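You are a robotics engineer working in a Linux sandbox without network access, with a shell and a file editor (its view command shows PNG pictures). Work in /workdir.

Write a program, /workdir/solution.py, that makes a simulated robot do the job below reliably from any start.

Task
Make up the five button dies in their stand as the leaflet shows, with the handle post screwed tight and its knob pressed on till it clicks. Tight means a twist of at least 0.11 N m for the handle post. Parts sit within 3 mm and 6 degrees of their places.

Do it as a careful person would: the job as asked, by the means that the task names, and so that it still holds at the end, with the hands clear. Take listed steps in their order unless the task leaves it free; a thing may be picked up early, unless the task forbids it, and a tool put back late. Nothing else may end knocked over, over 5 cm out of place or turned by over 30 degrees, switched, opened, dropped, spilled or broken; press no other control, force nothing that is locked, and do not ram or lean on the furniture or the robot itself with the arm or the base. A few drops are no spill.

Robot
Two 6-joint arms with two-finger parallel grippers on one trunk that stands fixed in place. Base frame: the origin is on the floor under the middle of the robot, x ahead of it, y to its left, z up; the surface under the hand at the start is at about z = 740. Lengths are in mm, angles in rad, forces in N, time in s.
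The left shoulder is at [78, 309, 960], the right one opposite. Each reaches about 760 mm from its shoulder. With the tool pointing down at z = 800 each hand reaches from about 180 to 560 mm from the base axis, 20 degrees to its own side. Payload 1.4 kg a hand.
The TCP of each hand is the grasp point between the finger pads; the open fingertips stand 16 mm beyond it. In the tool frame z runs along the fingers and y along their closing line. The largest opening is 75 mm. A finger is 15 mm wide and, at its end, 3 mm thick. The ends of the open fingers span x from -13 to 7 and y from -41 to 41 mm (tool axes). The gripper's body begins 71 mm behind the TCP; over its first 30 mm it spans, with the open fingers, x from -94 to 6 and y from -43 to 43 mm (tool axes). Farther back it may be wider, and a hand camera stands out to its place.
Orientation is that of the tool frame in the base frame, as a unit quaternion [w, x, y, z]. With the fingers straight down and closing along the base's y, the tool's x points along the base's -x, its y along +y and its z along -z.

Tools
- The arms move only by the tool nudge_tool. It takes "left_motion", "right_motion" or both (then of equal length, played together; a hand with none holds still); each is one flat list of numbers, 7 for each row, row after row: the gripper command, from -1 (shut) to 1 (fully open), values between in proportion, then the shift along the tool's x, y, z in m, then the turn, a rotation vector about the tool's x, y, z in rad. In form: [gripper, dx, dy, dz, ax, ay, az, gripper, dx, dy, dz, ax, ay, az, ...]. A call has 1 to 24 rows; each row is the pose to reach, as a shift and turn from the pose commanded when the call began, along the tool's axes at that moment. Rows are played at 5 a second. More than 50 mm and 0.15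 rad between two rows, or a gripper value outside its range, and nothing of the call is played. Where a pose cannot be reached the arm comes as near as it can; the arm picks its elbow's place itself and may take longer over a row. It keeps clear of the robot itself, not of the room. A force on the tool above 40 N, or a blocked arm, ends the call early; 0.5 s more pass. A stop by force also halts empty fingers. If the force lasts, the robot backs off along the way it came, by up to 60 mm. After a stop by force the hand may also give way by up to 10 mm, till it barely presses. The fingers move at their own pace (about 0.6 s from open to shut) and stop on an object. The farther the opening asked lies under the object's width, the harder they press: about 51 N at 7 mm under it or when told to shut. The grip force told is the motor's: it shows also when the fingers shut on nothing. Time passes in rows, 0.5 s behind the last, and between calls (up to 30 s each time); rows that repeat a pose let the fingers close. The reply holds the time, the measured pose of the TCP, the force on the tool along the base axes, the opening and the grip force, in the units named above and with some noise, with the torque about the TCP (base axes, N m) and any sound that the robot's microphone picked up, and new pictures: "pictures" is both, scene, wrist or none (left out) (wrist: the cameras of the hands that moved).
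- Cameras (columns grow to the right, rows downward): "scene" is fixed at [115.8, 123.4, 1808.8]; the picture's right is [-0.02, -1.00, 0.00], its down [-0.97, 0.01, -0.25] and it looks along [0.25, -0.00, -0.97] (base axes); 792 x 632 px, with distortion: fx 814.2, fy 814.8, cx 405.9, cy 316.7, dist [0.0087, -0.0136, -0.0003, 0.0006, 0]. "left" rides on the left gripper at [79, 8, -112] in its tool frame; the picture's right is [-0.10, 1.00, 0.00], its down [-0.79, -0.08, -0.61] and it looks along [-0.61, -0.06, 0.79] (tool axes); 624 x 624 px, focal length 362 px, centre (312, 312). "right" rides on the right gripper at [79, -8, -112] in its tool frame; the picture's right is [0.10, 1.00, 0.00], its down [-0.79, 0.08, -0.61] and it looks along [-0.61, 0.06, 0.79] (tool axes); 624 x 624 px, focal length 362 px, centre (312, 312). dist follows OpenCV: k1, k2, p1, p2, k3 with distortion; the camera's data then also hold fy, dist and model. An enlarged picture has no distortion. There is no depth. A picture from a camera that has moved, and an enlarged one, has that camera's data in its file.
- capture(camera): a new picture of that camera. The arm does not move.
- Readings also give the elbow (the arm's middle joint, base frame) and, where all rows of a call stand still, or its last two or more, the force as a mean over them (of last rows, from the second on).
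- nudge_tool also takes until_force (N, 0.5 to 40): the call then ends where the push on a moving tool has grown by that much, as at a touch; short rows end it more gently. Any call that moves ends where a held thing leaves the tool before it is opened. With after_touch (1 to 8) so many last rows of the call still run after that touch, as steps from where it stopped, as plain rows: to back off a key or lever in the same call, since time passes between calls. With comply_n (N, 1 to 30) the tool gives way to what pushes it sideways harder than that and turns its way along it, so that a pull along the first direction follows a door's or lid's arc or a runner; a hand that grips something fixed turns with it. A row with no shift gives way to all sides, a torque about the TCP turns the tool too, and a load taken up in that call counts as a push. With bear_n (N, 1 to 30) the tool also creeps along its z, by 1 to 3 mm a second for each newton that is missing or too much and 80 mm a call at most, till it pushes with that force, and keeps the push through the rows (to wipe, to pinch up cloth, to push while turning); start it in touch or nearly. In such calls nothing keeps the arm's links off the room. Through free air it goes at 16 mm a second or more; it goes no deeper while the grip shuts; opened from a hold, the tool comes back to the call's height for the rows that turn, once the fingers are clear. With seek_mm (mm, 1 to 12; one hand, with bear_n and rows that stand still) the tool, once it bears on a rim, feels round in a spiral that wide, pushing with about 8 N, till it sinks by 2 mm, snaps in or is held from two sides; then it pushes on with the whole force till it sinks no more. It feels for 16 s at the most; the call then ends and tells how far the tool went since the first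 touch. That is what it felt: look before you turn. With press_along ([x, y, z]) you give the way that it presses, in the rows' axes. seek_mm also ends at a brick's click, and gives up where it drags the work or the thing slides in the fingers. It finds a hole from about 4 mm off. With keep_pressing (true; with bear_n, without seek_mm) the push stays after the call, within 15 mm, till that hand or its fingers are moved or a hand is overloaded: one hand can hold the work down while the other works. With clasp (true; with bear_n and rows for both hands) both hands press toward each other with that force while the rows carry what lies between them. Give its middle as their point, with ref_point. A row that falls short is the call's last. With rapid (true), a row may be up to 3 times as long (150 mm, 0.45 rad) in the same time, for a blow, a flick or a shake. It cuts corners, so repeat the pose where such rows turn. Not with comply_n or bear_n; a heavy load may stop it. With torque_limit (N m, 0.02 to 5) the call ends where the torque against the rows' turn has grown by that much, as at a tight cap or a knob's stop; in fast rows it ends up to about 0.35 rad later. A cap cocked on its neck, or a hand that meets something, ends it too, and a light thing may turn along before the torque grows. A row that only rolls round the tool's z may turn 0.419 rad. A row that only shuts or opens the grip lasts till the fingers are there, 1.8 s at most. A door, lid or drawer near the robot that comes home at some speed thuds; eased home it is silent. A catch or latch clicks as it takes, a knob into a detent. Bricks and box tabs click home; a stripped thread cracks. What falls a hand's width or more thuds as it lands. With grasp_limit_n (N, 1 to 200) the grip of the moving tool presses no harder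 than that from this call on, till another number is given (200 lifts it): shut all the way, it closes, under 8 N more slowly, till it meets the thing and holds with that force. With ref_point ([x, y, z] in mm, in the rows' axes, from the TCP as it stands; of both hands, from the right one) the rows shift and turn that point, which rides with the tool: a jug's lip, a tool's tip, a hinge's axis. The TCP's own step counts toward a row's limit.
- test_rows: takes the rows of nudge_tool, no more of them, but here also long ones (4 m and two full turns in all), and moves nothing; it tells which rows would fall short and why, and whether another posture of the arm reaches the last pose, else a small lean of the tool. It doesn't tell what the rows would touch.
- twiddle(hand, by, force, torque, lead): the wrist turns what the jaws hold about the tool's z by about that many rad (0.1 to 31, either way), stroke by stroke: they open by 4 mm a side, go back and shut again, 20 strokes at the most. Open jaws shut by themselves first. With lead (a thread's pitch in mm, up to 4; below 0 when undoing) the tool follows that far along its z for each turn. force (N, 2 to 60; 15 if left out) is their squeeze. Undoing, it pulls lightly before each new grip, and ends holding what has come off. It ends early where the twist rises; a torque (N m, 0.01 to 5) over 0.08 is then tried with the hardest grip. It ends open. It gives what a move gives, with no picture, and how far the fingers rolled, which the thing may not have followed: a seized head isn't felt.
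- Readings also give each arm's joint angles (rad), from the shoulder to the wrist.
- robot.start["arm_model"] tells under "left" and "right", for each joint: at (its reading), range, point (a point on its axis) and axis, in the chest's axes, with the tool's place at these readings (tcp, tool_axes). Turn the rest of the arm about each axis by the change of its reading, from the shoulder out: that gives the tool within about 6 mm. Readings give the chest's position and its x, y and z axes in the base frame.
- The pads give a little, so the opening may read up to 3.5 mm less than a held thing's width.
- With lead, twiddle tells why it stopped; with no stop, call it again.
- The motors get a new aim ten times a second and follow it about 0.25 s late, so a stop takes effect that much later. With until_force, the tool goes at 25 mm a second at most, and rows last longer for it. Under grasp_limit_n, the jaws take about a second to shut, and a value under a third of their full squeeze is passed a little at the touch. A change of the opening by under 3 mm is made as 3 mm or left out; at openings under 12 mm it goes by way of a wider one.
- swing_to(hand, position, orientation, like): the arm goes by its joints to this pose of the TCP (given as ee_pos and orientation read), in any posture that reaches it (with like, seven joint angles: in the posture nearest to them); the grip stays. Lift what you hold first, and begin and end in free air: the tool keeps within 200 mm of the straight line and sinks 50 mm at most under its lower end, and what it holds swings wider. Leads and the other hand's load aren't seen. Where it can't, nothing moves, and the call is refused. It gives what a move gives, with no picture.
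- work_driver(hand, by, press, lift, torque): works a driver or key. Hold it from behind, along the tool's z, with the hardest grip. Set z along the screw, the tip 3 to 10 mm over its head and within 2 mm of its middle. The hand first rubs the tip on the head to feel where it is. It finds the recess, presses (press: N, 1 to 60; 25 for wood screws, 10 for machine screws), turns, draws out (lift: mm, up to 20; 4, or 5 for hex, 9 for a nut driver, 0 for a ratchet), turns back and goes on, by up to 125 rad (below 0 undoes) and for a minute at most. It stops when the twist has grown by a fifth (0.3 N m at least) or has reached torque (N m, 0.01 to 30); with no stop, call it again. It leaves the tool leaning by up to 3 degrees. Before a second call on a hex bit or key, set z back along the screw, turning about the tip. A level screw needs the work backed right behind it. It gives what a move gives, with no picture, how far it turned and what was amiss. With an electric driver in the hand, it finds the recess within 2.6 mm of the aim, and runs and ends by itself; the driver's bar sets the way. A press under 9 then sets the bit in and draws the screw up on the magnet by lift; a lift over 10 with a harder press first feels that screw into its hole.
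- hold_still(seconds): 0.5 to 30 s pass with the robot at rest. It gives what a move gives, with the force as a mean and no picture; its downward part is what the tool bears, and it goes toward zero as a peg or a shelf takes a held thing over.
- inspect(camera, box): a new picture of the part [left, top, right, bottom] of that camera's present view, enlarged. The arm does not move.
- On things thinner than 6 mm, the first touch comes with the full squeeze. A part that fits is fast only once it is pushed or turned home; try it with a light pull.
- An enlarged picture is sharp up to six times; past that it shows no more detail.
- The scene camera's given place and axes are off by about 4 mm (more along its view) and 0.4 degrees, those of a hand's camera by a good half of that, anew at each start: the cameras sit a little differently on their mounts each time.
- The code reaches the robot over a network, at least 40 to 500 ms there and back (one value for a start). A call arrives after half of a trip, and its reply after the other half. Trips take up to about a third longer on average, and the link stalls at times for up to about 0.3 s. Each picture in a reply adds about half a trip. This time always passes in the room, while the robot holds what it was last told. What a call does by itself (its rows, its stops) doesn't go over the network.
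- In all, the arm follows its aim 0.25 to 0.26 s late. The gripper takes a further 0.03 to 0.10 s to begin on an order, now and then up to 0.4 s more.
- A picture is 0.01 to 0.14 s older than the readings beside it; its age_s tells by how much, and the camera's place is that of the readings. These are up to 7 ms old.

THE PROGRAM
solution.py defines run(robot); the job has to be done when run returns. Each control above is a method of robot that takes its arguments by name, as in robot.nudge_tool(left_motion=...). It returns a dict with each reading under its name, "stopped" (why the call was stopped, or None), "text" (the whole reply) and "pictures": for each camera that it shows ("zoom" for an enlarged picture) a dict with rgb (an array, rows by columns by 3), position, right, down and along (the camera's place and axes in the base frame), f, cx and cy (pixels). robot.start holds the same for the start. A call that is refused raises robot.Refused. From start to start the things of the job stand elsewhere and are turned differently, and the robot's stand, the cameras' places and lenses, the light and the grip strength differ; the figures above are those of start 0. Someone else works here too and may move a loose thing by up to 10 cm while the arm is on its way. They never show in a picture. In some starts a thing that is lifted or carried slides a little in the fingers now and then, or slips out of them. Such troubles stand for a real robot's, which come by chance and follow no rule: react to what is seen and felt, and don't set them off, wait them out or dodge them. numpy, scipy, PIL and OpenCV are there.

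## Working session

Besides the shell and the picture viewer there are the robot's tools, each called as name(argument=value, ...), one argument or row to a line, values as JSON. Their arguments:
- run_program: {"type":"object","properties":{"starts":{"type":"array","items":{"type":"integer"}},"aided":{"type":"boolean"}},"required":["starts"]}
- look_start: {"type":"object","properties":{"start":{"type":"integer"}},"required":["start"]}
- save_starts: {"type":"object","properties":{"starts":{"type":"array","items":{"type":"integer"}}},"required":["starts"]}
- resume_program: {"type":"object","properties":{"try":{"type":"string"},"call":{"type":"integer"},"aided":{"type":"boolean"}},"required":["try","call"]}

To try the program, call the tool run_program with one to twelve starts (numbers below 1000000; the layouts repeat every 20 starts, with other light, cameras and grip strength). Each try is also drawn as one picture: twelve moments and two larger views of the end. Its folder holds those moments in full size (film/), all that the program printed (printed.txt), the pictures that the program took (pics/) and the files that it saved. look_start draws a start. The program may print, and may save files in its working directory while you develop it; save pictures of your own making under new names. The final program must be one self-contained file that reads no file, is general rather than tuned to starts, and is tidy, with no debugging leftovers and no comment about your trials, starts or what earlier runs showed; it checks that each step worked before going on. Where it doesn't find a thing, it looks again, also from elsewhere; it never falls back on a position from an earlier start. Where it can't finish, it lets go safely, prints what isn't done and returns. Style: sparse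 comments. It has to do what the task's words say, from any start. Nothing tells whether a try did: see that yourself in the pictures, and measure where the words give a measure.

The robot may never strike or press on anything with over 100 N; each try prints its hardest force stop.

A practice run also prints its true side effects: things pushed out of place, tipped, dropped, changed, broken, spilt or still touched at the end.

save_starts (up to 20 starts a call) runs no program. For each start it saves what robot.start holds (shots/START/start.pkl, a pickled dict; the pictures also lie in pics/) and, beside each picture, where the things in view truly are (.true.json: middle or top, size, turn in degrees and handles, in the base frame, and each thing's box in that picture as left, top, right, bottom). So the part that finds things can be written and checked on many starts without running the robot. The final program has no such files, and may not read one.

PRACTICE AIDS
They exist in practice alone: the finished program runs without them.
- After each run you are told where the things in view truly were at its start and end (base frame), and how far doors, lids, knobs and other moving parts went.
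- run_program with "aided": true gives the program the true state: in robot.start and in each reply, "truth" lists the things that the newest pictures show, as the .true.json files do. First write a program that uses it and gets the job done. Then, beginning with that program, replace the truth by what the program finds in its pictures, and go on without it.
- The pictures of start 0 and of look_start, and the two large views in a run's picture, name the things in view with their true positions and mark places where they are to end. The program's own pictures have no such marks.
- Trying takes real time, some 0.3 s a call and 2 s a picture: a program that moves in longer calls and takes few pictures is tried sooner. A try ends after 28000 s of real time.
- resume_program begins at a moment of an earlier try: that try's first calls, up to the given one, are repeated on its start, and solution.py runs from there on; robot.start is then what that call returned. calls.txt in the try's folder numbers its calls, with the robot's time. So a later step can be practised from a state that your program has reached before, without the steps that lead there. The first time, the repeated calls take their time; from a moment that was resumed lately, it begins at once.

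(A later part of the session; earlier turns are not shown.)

```bash
cd /workdir && ls && wc -l src/*.py && cat build.py
```

```text
__pycache__
build.py
cal1.py
cal2.pkl
cal2.py
cal3.pkl
cal3.py
cal4.py
cal5.py
cpl.py
e1.py
e2.py
e3.py
ed.py
kin.py
lg.py
lk.py
m1.py
m2.py
m3.pkl
m3.py
m4.py
m5.py
m6.py
m7.py
mk1.py
mont.py
near.py
pics
replay.py
runs
shots
solution.py
src
start0
t1.py
t2.py
t3.py
t4.py
t5.py
t6.py
v
x1.py
x2.py
   243 src/a_core.py
   153 src/b_shapes.py
   235 src/c_things.py
   308 src/d_world.py
   194 src/e_arm.py
   217 src/f_plan.py
   532 src/g_job.py
    76 src/z_debug.py
  1958 total
import glob,re,sys
def source(debug=True,upto='y'):
    s=''.join(open(f).read() for f in sorted(glob.glob('/workdir/src/[a-%s]_*.py'%upto)))
    if not debug: s=''.join(l for l in s.splitlines(True) if not l.rstrip().endswith('# dbg'))
    return s
if __name__=='__main__':
    final='final' in sys.argv
    s=source(not final)
    if not final: s+='\nCONFIG=%r\n'%dict(a.split('=') for a in sys.argv[1:])+open('/workdir/src/z_debug.py').read()
    open('/workdir/solution.py','w').write(s); compile(s,'solution.py','exec'); print(len(s.splitlines()),'lines')
```

```bash
cd /workdir && cat src/a_core.py src/b_shapes.py src/c_things.py
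```

```text
"""Makes up five button dies in their stand: post, anvils, sleeves, plungers, knob.

Every thing has an outline model that is fitted to the pictures. One Kalman filter holds the
places of the things and the error of each arm's readings, so each move is aimed by sight.
"""
import re
from itertools import islice, product
from typing import NamedTuple

import cv2
import numpy as np
from scipy.linalg import block_diag
from scipy.ndimage import maximum_filter1d
from scipy.optimize import linear_sum_assignment
from scipy.spatial.transform import Rotation

DEG = np.pi / 180
UP = np.array([0.0, 0.0, 1.0])
TABLE = 740.0
PLATFORM = np.array([166.0, 0, 862])  # a point on the front edge of the robot's own platform
TWIST = 0.11
YAWS = np.arange(0, 360, 15) * DEG

# Ranges of log(red/green), log(blue/green) and log brightness, all relative to the table top.
COLOURS = {
    "table": ((-0.06, -0.07, -0.8), (0.06, 0.07, 0.6)),
    "pale": ((0.11, -0.02, -0.5), (0.26, 0.2, 1.5)),
    "ground": ((-0.05, -0.06, -0.6), (0.23, 0.18, 1.5)),
    "steel": ((-0.05, -0.06, -3), (0.3, 0.25, 1.5)),
    "black": ((0.1, -0.05, -3), (0.42, 0.22, -0.3)),
    "blue": ((-0.4, 0.38, -3), (0.25, 1, 1)),
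    "red": ((0.72, -0.1, -3), (1.8, 0.3, 1)),
    "green": ((-0.8, -0.55, -3), (-0.05, -0.15, 1)),
    "yellow": ((0.1, -1.4, -0.4), (0.38, -0.48, 1)),
    "brass": ((0.25, -1, -1.2), (0.52, -0.28, 1)),
    "beech": ((0.27, -0.42, -0.6), (0.46, -0.2, 1)),
    "walnut": ((0.36, -0.32, -1.3), (0.75, 0.02, 0.2)),
}


class Mishap(Exception):
    """A step went wrong and can be tried anew."""


class Unfinished(Exception):
    """The job cannot go on."""


def rot(v):
    return cv2.Rodrigues(np.asarray(v, float))[0]


def rotvec(R):
    return Rotation.from_matrix(R).as_rotvec()


def norm(v):
    return np.linalg.norm(v, axis=-1)


def unit(v):
    return v / (norm(v)[..., None] + 1e-12)


def wrap(a):
    return (a + np.pi) % (2 * np.pi) - np.pi


def polar(r, a, z=0.0):
    return np.stack(np.broadcast_arrays(r * np.cos(a), r * np.sin(a), z), -1).astype(float)


def ring(r, z, count=8):
    return polar(r, np.arange(count) * 2 * np.pi / count, z)


def grid(*axes):
    return np.stack(np.meshgrid(*axes, indexing="ij"), -1).reshape(-1, len(axes)).astype(float)


def span(reach, step):
    return np.arange(-int(reach / step), int(reach / step) + 1) * step


def carry(lever):
    """Takes a twist about one point to the same twist about a point `lever` away."""
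    T = np.eye(6)
    T[:3, 3:] = np.cross(np.eye(3), lever).T
    return T


def outside(*excesses):
    """Signed distance from a box, given how far each coordinate lies beyond it."""
    e = np.stack(np.broadcast_arrays(*excesses))
    return np.sqrt((np.maximum(e, 0) ** 2).sum(0)) + np.minimum(e.max(0), 0)


class Pose:
    def __init__(self, p=(0, 0, 0), R=None):
        self.p = np.array(p, float)
        self.R = np.eye(3) if R is None else np.array(R, float)

    def __matmul__(self, other):
        return Pose(self.p + self.R @ other.p, self.R @ other.R)

    def __call__(self, points):
        return np.asarray(points, float) @ self.R.T + self.p

    def inv(self):
        return Pose(-self.R.T @ self.p, self.R.T)

    def moved(self, d):
        """Shifted by d[:3] and, if given, turned by d[3:] about its own origin."""
        return Pose(self.p + d[:3], rot(d[3:]) @ self.R if len(d) == 6 else self.R)

    def raised(self, height):
        return self.moved(height * UP)

    def minus(self, other):
        return np.r_[self.p - other.p, rotvec(self.R @ other.R.T)]

    def tilt(self):
        return np.arccos(np.clip(self.R[2, 2], -1, 1))

    def facing(self, axis):
        """Turned so that z lies along the axis and y is level."""
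        return Pose(self.p, rot(np.arctan2(axis[1], axis[0]) * UP) @ rot([0, np.arctan2(norm(axis[:2]), axis[2]), 0]))


class Picture:
    """An image with its lens; `pose` has the camera's right, down and along as axes."""

    def __init__(self, data):
        self.rgb = np.asarray(data["rgb"], np.float32)
        self.h, self.w = self.rgb.shape[:2]
        self.f = float(data["f"])
        self.focal = np.array([self.f, data.get("fy") or self.f])
        self.centre = np.array([data["cx"], data["cy"]]) - 0.5
        self.dist = data.get("dist")
        axes = np.c_[data["right"], data["down"], data["along"]]
        self.pose = Pose(data["position"], Rotation.from_matrix(axes).as_matrix())
        self.blocked = np.zeros((self.h, self.w), np.uint8)
        logs = np.log(cv2.GaussianBlur(self.rgb, (0, 0), 0.8) + 12)
        self.tones = np.dstack([logs[..., 0] - logs[..., 1], logs[..., 2] - logs[..., 1], logs.mean(2)])
        self.cache = {}

    def balance(self, reference):
        """Refers the colours to the table top, measured anew where enough of it shows."""
        a, b, light = self.tones[::4, ::4].reshape(-1, 3).T
        green = (a < -0.07) & (a + b < -0.18) & (b > -0.32) & (light > 4.2)
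        if green.mean() > 0.06:
            reference = np.median([a[green], b[green], light[green]], 1)
        self.tones -= np.float32(reference)
        return reference

    def mask_platform(self):
        if self.pose.p[2] > PLATFORM[2] + 20:
            a, b, c = np.cross(PLATFORM + (4, 0, 0) - self.pose.p, (0, 1, 0)) @ self.pose.R
            u, v = np.arange(self.w) - self.centre[0], np.arange(self.h) - self.centre[1]
            self.blocked[a * u + b * v[:, None] + c * self.f < 0] = 2

    def project(self, points):
        q = (points - self.pose.p) @ self.pose.R
        xy = q[..., :2] / np.maximum(q[..., 2:], 1.0)
        if self.dist is not None:
            k1, k2, p1, p2 = self.dist[:4]
            x, y = xy[..., 0], xy[..., 1]
            r2 = np.minimum(x * x + y * y, 1.0)
            k = 1 + r2 * (k1 + k2 * r2)
            xy = np.stack([x * k + 2 * p1 * x * y + p2 * (r2 + 2 * x * x),
                           y * k + 2 * p2 * x * y + p1 * (r2 + 2 * y * y)], -1)
        return xy * self.focal + self.centre

    def on_ray(self, point, height):
        """Where the line of sight through the point has this height."""
        sight = point - self.pose.p
        return point + sight * (height - point[2]) / sight[2]

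    def scale(self, point):
        """Pixels per millimetre at this point."""
        return self.f / max((point - self.pose.p) @ self.pose.R[:, 2], 80.0)

    def slope(self, points, normals, about):
        """Pixels moved along each image normal for a twist of the points about `about`."""
        q = (points - self.pose.p) @ self.pose.R
        along = -(normals * q[:, :2]).sum(1) / q[:, 2]
        G = (np.c_[normals, along] * (self.f / q[:, 2:])) @ self.pose.R.T
        return np.c_[G, np.cross(points - about, G)]

    def index(self, uv):
        return (np.clip(uv[..., 1] + 0.5, 0, self.h - 1).astype(int),
                np.clip(uv[..., 0] + 0.5, 0, self.w - 1).astype(int))

    def free(self, uv, level=0):
        inside = ((uv > 3) & (uv < (self.w - 4, self.h - 4))).all(-1)
        return inside & (self.blocked[self.index(uv)] <= level)

    def colour(self, uv, name):
        if name not in self.cache:
            low, high = np.float32(COLOURS[name])
            excess = np.maximum(np.maximum(low - self.tones, self.tones - high), 0) / np.float32((0.05, 0.05, 0.2))
            self.cache[name] = np.exp(-(excess ** 2).sum(2))
        return self.cache[name][self.index(uv)]

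    def gradients(self, blur, by_hue=False):
        """Colour gradients as the relative height of a step edge."""
        if (blur, by_hue) not in self.cache:
            smooth = cv2.GaussianBlur(self.rgb, (0, 0), blur)
            grey = smooth.mean(2, keepdims=True)
            mixed = 0.1 * grey + 2.5 * (smooth - grey) if by_hue else 0.58 * grey + 1.5 * (smooth - grey)
            scale = float(np.hypot(blur, 1.0)) * 2.5 / 8 / (cv2.GaussianBlur(grey, (0, 0), 2 * blur + 1)[..., None] + 35)
            self.cache[blur, by_hue] = [cv2.Sobel(mixed, cv2.CV_32F, dx, 1 - dx) * scale for dx in (1, 0)]
        return self.cache[blur, by_hue]

    def edges(self, uv, normals, reach, by_hue=False):
        """For each point: offset along its normal to the likeliest edge within reach, and its quality."""
        blur = 1.4 if by_hue or reach > 4.5 else 0.8
        t = span(reach + 1.2 * blur, 0.6 * blur)
        probes = np.float32(uv[:, None] + t[None, :, None] * normals[:, None])
        gx, gy = (cv2.remap(g, probes, None, cv2.INTER_LINEAR, borderMode=cv2.BORDER_REPLICATE)
                  for g in self.gradients(blur, by_hue))
        nx, ny = normals[:, :1, None], normals[:, 1:, None]
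        across = norm(gx * nx + gy * ny)
        aligned = np.maximum(across - 1.5 * norm(gy * nx - gx * ny), 0)[:, 1:-1]
        a, b, c = across[:, :-2], across[:, 1:-1], across[:, 2:]
        quality = aligned ** 2 / (aligned ** 2 + 0.07 ** 2) * ((b > a) & (b >= c))
        offset = t[1:-1] + 0.6 * blur * np.clip(0.5 * (a - c) / np.minimum(a - 2 * b + c, -1e-9), -1, 1)
        best = np.argmax(quality * b ** 0.3 * np.exp(-(offset / reach) ** 2), 1)
        rows = np.arange(len(uv))
        return offset[rows, best], quality[rows, best]

    def evidence(self, uv, normals, spread):
        """How well an edge of this direction shows within about `spread` pixels."""
        if ("evidence", spread) not in self.cache:
            gx, gy = self.gradients(0.8 if spread < 5 else 1.4)
            xx, yy, xy = (gx * gx).sum(2), (gy * gy).sum(2), (gx * gy).sum(2)
            angle, power = np.arctan2(2 * xy, xx - yy), np.hypot(xx - yy, 2 * xy)
            disc = cv2.getStructuringElement(cv2.MORPH_ELLIPSE, (spread, spread))
            maps = [power / (power + 0.1 ** 2) * np.maximum(np.cos(angle - k * np.pi / 4), 0) ** 3 for k in range(8)]
            self.cache["evidence", spread] = np.stack(
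                [cv2.GaussianBlur(cv2.dilate(np.float32(m), disc), (0, 0), 0.3 + 0.35 * spread) for m in maps])
        k = np.rint(np.arctan2(normals[..., 1], normals[..., 0]) * 8 / np.pi).astype(int) % 8
        return self.cache["evidence", spread][(k,) + self.index(uv)]


class Solid:
    """A turned solid. Rows of the profile: radius, height, and whether that circle shows as a line."""

    def __init__(self, profile, bore=0.0, at=(0, 0, 0)):
        self.profile = np.array(profile, float)
        self.at = np.array(at, float)
        r, z = self.profile[:, 0], self.profile[:, 1]
        self.radius, self.height = r.max(), z.max()
        self.faces = unit(np.c_[np.diff(z), -np.diff(r)])
        self.tubes = np.array([(bore, min(r[i], r[i + 1]), z[i], z[i + 1])
                               for i in range(len(r) - 1) if z[i + 1] > z[i] + 0.3])

    def lines(self, eye, spacing):
        """Points and tangents of the outline and creases as seen from `eye`."""
        eye = eye - self.at
        rho, phi = np.hypot(eye[0], eye[1]) + 1e-6, np.arctan2(eye[1], eye[0])
        r, z, marked = self.profile.T
        count = np.where(r > 0, np.clip(2 * np.pi * r / spacing, 16, 120), 0).astype(int)
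        i = np.repeat(np.arange(len(r)), count)
        a = (np.arange(len(i)) - np.repeat(np.cumsum(count) - count, count)) * 2 * np.pi / count[i]
        toward = np.c_[rho * np.cos(a - phi) - r[i], eye[2] - z[i]]
        below = (self.faces[np.maximum(i - 1, 0)] * toward).sum(1) > 0
        above = (self.faces[np.minimum(i, len(r) - 2)] * toward).sum(1) > 0
        keep = (below != above) | (below & (marked[i] > 0))
        points, tangents = [polar(r[i], a, z[i])[keep]], [polar(1.0, a + np.pi / 2)[keep]]
        for k, (nr, nz) in enumerate(self.faces):
            c = (r[k] - nz * (eye[2] - z[k]) / nr) / rho if nr > 0.05 else 2.0
            if abs(c) < 1:
                n = int(np.hypot(r[k + 1] - r[k], z[k + 1] - z[k]) * rho / norm(eye) / spacing + 0.5)
                for side in (1, -1) if n else ():
                    ends = polar(r[k:k + 2], phi + side * np.arccos(c), z[k:k + 2])
                    points.append(ends[0] + np.outer((np.arange(n) + 0.5) / n, ends[1] - ends[0]))
                    tangents.append(np.tile(unit(ends[1] - ends[0]), (n, 1)))
        return np.concatenate(points) + self.at, np.concatenate(tangents)

    def hides(self, points, eye, grow):
        p = points - self.at
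        d = eye - points
        d[:, 2] = np.where(np.abs(d[:, 2]) < 1e-6, 1e-6, d[:, 2])
        inner, outer, z0, z1 = self.tubes.T
        ta = np.clip((z0 - grow - p[:, 2:]) / d[:, 2:], 0, 1)
        tb = np.clip((z1 + grow - p[:, 2:]) / d[:, 2:], 0, 1)
        t0, t1 = np.minimum(ta, tb), np.maximum(ta, tb)
        A, B, C = ((u[:, :2] * v[:, :2]).sum(1)[:, None] for u, v in ((d, d), (d, p), (p, p)))
        nearest = np.clip(-B / (A + 1e-9), t0, t1)
        near, first, last = (A * t * t + 2 * B * t + C for t in (nearest, t0, t1))
        past_bore = (np.maximum(first, last) > (inner - grow) ** 2) | (inner == 0)
        return ((t1 > t0) & (near < (outer + grow) ** 2) & past_bore).any(1)

    def distance(self, points):
        p = points - self.at
        return outside(np.hypot(p[:, 0], p[:, 1]) - self.radius, -p[:, 2], p[:, 2] - self.height)


class Wire:
    """Straight edges along a path."""

    def __init__(self, path):
        self.path = np.array(path, float)

    def lines(self, eye, spacing):
        a, b = self.path[:-1], self.path[1:]
        count = np.clip(norm(b - a) / spacing, 1, 30).astype(int)
        i = np.repeat(np.arange(len(a)), count)
        t = np.concatenate([(np.arange(n) + 0.5) / n for n in count])
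        return a[i] + t[:, None] * (b - a)[i], unit(b - a)[i]

    def hides(self, points, eye, grow):
        return np.zeros(len(points), bool)


class Tray(Wire):
    HALF, RIM, FLOOR = np.array([151.2, 126.2]), 11.4, 4.0

    def __init__(self):
        a, b = self.HALF
        super().__init__([(x, y, self.RIM) for x, y in ((a, -b), (a, b), (-a, b), (-a, -b), (a, -b))])

    def lines(self, eye, spacing):
        """The rim's outer edge, without the round corners and the sides whose outer wall shows."""
        points, tangents = super().lines(eye, spacing)
        facing = (np.cross(tangents, UP) * unit(eye - points)).sum(1)
        straight = (self.HALF - np.abs(points[:, :2])).max(1) > 15
        points[facing > 0, 2] = 0
        keep = straight & ((facing < 0.05) | (eye[2] > 600))
        return points[keep], tangents[keep]

    def beyond(self, points):
        return outside(*(np.abs(points[:, :2]) - self.HALF).T)

    def distance(self, points):
        return outside(np.abs(self.beyond(points) + 2.5) - 2.5, points[:, 2] - self.RIM)


class Leaflet(Wire):
    """A board that leans back from its lower edge."""
    HALF, LENGTH, LEAN = 210.0, 302.0, 30 * DEG
    SLOPE = np.array([np.sin(LEAN), 0, np.cos(LEAN)])
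    FACE = np.array([-np.cos(LEAN), 0, np.sin(LEAN)])

    def __init__(self):
        corners = [(0, 1), (0, -1), (1, -1), (1, 1), (0, 1)]
        super().__init__([self.point(up * self.LENGTH, side * self.HALF) for up, side in corners])

    def point(self, up, side):
        return up * self.SLOPE + (0, side, 2)

    def hides(self, points, eye, grow):
        behind, before = -(points @ self.FACE), max(eye @ self.FACE, 1.0)
        hit = points + (eye - points) * (np.maximum(behind, 0) / (np.maximum(behind, 0) + before))[:, None]
        return (behind > 4) & (np.abs(hit[:, 1]) < self.HALF + grow) & (hit @ self.SLOPE < self.LENGTH + grow)

    def distance(self, points):
        return outside(points @ self.FACE, np.abs(points[:, 1]) - self.HALF, points @ self.SLOPE - self.LENGTH)


DIES = {"black": 19.0, "blue": 16.5, "red": 14.0, "green": 11.5, "yellow": 9.5}
SIZED, FASTENED = ("anvil", "sleeve"), ("post", "knob")
SOCKETS = {colour: polar(64.1, -72 * DEG * i) for i, colour in enumerate(DIES)}

DISC = Solid([(0, 5, 0), (97, 5, 0), (97, 21.8, 0), (94.8, 24, 0), (0, 24, 0)])
STUD = Solid([(3.8, 24, 0), (3.8, 37, 1), (3, 38, 0), (0, 38, 0)])
POST = Solid([(0, 0, 0), (12.8, 0, 1), (12.8, 15, 0), (13, 15.01, 1), (13, 62, 0), (9.5, 76, 0), (11.1, 88, 1),
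              (5, 88, 1), (5, 99, 0), (4, 100, 1), (0, 100, 0)])
KNOB = Solid([(0, 0, 0), (13, 0, 0), (19, 6, 0), (20, 12.5, 0), (19.5, 18, 0), (15.3, 25.5, 0), (6.6, 29.7, 0), (0, 30, 0)])

# A finger's silhouette in the tool frame, with y counted outward from half the opening.
FINGER = np.array([(7.7, 23.5, -52.5), (6.8, 7.4, -11.6), (6.6, 2.6, 16), (5.3, 0.5, 16.8), (-4.8, 0.5, 16.9),
                   (-15.4, 0.2, 4.3), (-31.1, 1.2, -13.2), (-41.4, 1.7, -25.9)])
FINGERTIP = np.array([0.5, 0, 16])
FINGER_ROOT = np.array([(9, 3, -62), (9, 25, -62), (-70, 2, -62), (-70, 25, -62)])


def socket(colour):
    r = DIES[colour]
    return Solid([(r + 8.5, 24.1, 1), (r + 5, 24.1, 1), (r + 5, 37.5, 0), (r + 4.5, 38, 1), (r - 1.6, 38, 1),
                  (r - 2.7, 36.9, 1), (r - 2.7, 24.1, 0)], bore=r - 2.7, at=SOCKETS[colour])


def anvil(r):
    return Solid([(0, 0, 0), (r - 3, 0, 1), (r - 3, 12, 0), (r, 12, 1), (r, 27, 1), (r - 1, 28, 1),
                  (r - 2.1, 28, r < 12), (0, 28, 0)])


def sleeve(r):
    return Solid([(r + 0.3, 0, 1), (r + 4.2, 0, 1), (r + 4.2, 29.5, 1), (r + 3.7, 30, 0), (r + 1.35, 30, 1),
                  (r + 0.3, 28.85, 1), (r + 0.3, 0, 0)], bore=r + 0.3)


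def plunger(r):
    return Solid([(0, 0, 0), (r, 0, 1), (r, 20, 0), (r + 3, 20, 1), (r + 3, 33, 0), (r, 37, 1), (0, 37, 0)])

# For a part that has fallen: the height of its waist, the tilt from which it still rights itself,
# and its colours along the axis.
BUILDS = {
    "post": (42, 8 * DEG, [("beech", 30), ("beech", 55), ("beech", 78)]),
    "anvil": (17, 12 * DEG, [("steel", 14)]),
    "sleeve": (15, 15 * DEG, [("brass", 15)]),
    "plunger": (25, 12 * DEG, [("pale", 4), ("", 32)]),
    "knob": (12.5, 15 * DEG, [("walnut", 15)]),
}


def sigmas(across, up, tilt, turn):
    return np.array([across, across, up, tilt * DEG, tilt * DEG, turn * DEG])


class Belief:
    """Mean and covariance of all the corrections to poses."""

    def __init__(self):
        self.x, self.P = np.zeros(0), np.zeros((0, 0))

    def grow(self, count):
        self.x = np.r_[self.x, np.zeros(count)]
        self.P = block_diag(self.P, np.zeros((count, count)))
        return np.arange(len(self.x) - count, len(self.x))

    def copy(self):
        return self.x.copy(), self.P.copy()

    def fade(self, block, keep, spread):
        """Keeps a share of what is known about these entries and adds new doubt."""
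        self.x[block] *= keep
        self.P[block] *= keep
        self.P[:, block] *= keep
        self.P[block, block] += np.square(spread)


class Body:
    """A frame whose pose in its parent is uncertain by a twist that the belief holds."""

    def __init__(self, belief):
        self.belief, self.block = belief, belief.grow(6)
        self.parent, self.base = None, Pose()

    def local(self):
        return self.base.moved(self.belief.x[self.block])

    def pose(self):
        return self.parent.pose() @ self.local() if self.parent else self.local()

    def motion(self, point):
        """How the belief's entries move this body, as a twist about the point."""
        M = self.parent.motion(point) if self.parent else np.zeros((6, len(self.belief.x)))
        R = self.parent.pose().R if self.parent else np.eye(3)
        M[:, self.block] += carry(point - self.pose().p) @ block_diag(R, R)
        return M

    def put(self, pose, spread, parent=None):
        self.parent, self.base = parent, pose
        self.belief.fade(self.block, 0, spread)

    def loosen(self, spread):
        self.belief.fade(self.block, 1, spread)

    def attach(self, parent):
        """Hands the body to another parent; its pose and the doubt about it stay."""
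        pose, frame = self.pose(), parent.pose() if parent else Pose()
        M = self.motion(pose.p) - (parent.motion(pose.p) if parent else 0)
        T = np.eye(len(self.belief.x))
        T[self.block] = block_diag(frame.R.T, frame.R.T) @ M
        self.belief.P = T @ self.belief.P @ T.T
        self.belief.x[self.block] = 0
        self.parent, self.base = parent, frame.inv() @ pose


class Thing(Body):
    """Something in the room. Swatches are points of known colour; slack is the model's own error."""
    behind_fingers, fallen = True, False

    def __init__(self, belief, name, shapes, radius, swatches=(), turns=(0,), slack=0.05):
        super().__init__(belief)
        self.name, self.shapes, self.radius = name, shapes, radius
        self.swatches, self.turns, self.slack = swatches, np.array(turns), slack
        self.middle = np.zeros(3)
        self.placed = self.known = False

    def put(self, pose, spread, parent=None):
        super().put(pose, spread, parent)
        self.placed = self.known = True

    def distance(self, points):
        local = self.pose().inv()(points)
        return np.min([shape.distance(local) for shape in self.shapes], 0)


class Part(Thing):
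    """Goes to `seat` in the stand, the last `depth` mm guided; the fingertips hold it `hold` above its foot."""

    def __init__(self, belief, kind, colour, shape, swatch, seat, depth, hold):
        around = ("ground", ring(shape.radius + 9, 0, 12), 0.35)
        super().__init__(belief, f"{colour} {kind}".strip(), [shape], max(shape.radius, shape.height / 2),
                         [swatch + (0.55,), around])
        self.kind, self.colour, self.shape = kind, colour, shape
        self.seat, self.depth, self.hold = seat, depth, hold
        self.width = 2 * shape.radius
        self.middle = shape.height / 2 * UP
        self.votes, self.lean = np.zeros(len(DIES)), None
        self.entered, self.fast = False, kind not in FASTENED
        self.waist, self.tipping, marks = BUILDS[kind]
        self.marks = [(name or colour, ring(0.4 * shape.radius, z, 6)) for name, z in marks]

    def extent(self, way):
        """How far the part reaches from its foot in a direction given in its own frame."""
        r, z = self.shape.profile[:, :2].T
        return (z * way[2] + r * norm(way[:2])).max()

    def breadth(self, grasp):
        return self.shape.height if abs(grasp.R[2, 1]) > 0.7 else 2 * self.shape.radius

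    def rise(self, tool):
        """The lift that takes the fingertips well above the part."""
        return self.pose().p[2] + self.extent(self.pose().R[2]) - tool(FINGERTIP)[2] + 14

    def resting(self, R):
        """The pose with these axes that has the middle over the origin and the lowest point level with it."""
        return Pose(self.extent(-R[2]) * UP - (R @ self.middle) * (1, 1, 0), R)

    def lose(self):
        self.attach(None)
        self.known, self.fallen = False, True

    def attitudes(self):
        step = max(4.5 / self.radius, 0.13)
        return [self.resting(rot(turn * UP) @ rot([0, tilt, 0]))
                for tilt in np.linspace(0, np.pi, 2 * int(1.4 / step) + 1) if self.kind != "sleeve" or tilt < 1.6
                for turn in np.arange(0, 2 * np.pi, step / (np.sin(tilt) + 0.01))]


def make_parts(belief):
    """The parts in the leaflet's order."""
    shaft = np.concatenate([ring(6, z, 4) for z in (40, 60, 85)])
    parts = [Part(belief, "post", "", POST, ("beech", shaft), 24 * UP, 14, 32)]
    parts += [Part(belief, "anvil", c, anvil(r), ("pale", ring(0.6 * r, 28)), SOCKETS[c] + 26 * UP, 12, 18)
              for c, r in DIES.items()]
    parts += [Part(belief, "sleeve", c, sleeve(r), ("brass", ring(r + 2.4, 30)), SOCKETS[c] + 38 * UP, 16, 11)
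              for c, r in DIES.items()]
    parts += [Part(belief, "plunger", c, plunger(r), (c, ring(0.8 * r, 35)), SOCKETS[c] + 54 * UP, 14, 19)
              for c, r in DIES.items()]
    return parts + [Part(belief, "knob", "", KNOB, ("walnut", ring(12, 24)), 112 * UP, 12, 7)]


def make_stand(belief):
    bands = [(c, SOCKETS[c] + ring(r + 6.8, 24, 10), 0.0) for c, r in DIES.items()]
    swatches = [("walnut", np.r_[ring(88, 24, 16), ring(25, 24, 4)], 0.3)] + bands
    return Thing(belief, "stand", [DISC, STUD] + [socket(c) for c in DIES], 97, swatches, np.arange(0, 360, 6) * DEG)


def make_tray(belief):
    tray = Tray()
    edge = tray.lines(1000 * UP, 45)[0]
    swatches = [("pale", ring(112, 4, 16), 0.35), ("pale", edge * (0.92, 0.9, 0.4), 0.35),
                ("table", edge * (1.1, 1.12, 0), 0.2)]
    return Thing(belief, "tray", [tray], 195, swatches, span(45, 3) * DEG, slack=0.4)


def make_leaflet(belief):
    board = Leaflet()
    sides = np.linspace(-200, 200, 9)
    face = np.array([board.point(up, side) for up in (60, 140, 220) for side in sides[2:-2]])
    margin = np.array([board.point(10, side) for side in sides] +
                      [board.point(up, side) for up in (60, 120, 180, 240) for side in (-202, 202)])
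    swatches = [("pale", face, 0.2), ("pale", margin, 0.4), ("table", grid([-14], sides, [0]), 0.3),
                ("table", grid([20, 50, 80], [-300, -260, 260, 300], [0]), 0.2)]
    leaflet = Thing(belief, "leaflet", [board], 260, swatches, span(45, 2) * DEG, slack=4.0)
    leaflet.middle = board.point(board.LENGTH / 2, 0)
    return leaflet


class View:
    """The part of a thing's outline that a picture would show."""

    def __init__(self, picture, thing, pose, others=(), spacing=5.0, whole=False):
        self.picture, self.thing, self.pose, eye = picture, thing, pose, picture.pose.p
        self.middle = pose(thing.middle)
        self.scale = picture.scale(self.middle)
        own_eye = pose.inv()(eye)
        lines = [shape.lines(own_eye, spacing / self.scale) for shape in thing.shapes]
        points, tangents = (np.concatenate(column) for column in zip(*lines))
        shown = ~np.any([shape.hides(points, own_eye, -0.35) for shape in thing.shapes], 0)
        points, tangents = pose(points[shown]), tangents[shown] @ pose.R.T
        uv = picture.project(points)
        shown = picture.free(uv, 0 if thing.behind_fingers else 1) | whole
        sight = self.middle - eye
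        for other, other_pose in others:
            aside = other_pose(other.middle) - eye
            aside -= sight * np.clip(aside @ sight / (sight @ sight), 0, 1)
            if other is not thing and shown.any() and norm(aside) < 1.4 * (thing.radius + other.radius):
                back = other_pose.inv()
                for shape in other.shapes:
                    shown &= ~shape.hides(back(points), back(eye), -0.35 if other.behind_fingers else 0.8)
        self.share = shown.sum() / max(len(shown), 1)
        self.points, self.uv = points[shown], uv[shown]
        along = unit(picture.project(self.points + 0.1 * tangents[shown]) - self.uv)
        self.normals = np.c_[along[:, 1], -along[:, 0]]
        self.slope = picture.slope(self.points, self.normals, pose.p)
        self.usable = len(self.uv) >= 10

    def edges(self, reach):
        """Offsets to the picture's edges and their quality; a tray is told from the table by hue."""
        wide = 2 if reach > 2 and self.thing.radius > 60 else 1
        return self.picture.edges(self.uv, self.normals, reach * wide, self.thing.name == "tray")

    def even(self):
        """Weights that count a stretch once where several lines fall together."""
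        return 1 / np.exp(-(norm(self.uv[:, None] - self.uv) / 5) ** 2).sum(1)

    def match(self, weights=None):
        """The share of the outline that lies on edges."""
        if not self.usable:
            return 0.0
        offset, quality = self.edges(1.5)
        return float(np.average(quality * np.exp(-(offset / 1.7) ** 2), weights=weights))

    def tint(self, shifts):
        """How well a part's colours show with its outline shifted by these pixels."""
        shares = [self.picture.colour(self.picture.project(self.pose(points)) + shifts[:, None], name).mean(1)
                  for name, points in self.thing.marks]
        return np.minimum(1, 0.35 + np.min(shares, 0) + 0.3 * np.mean(shares, 0))

    def absent(self):
        """Whether the picture shows clearly that the thing is not there."""
        if self.thing.name == "stand":
            return self.share > 0.15 and self.scale > 0.9 and self.match() < 0.45
        return self.share > 0.5 and self.scale > 0.9 and self.match() < 0.3
```

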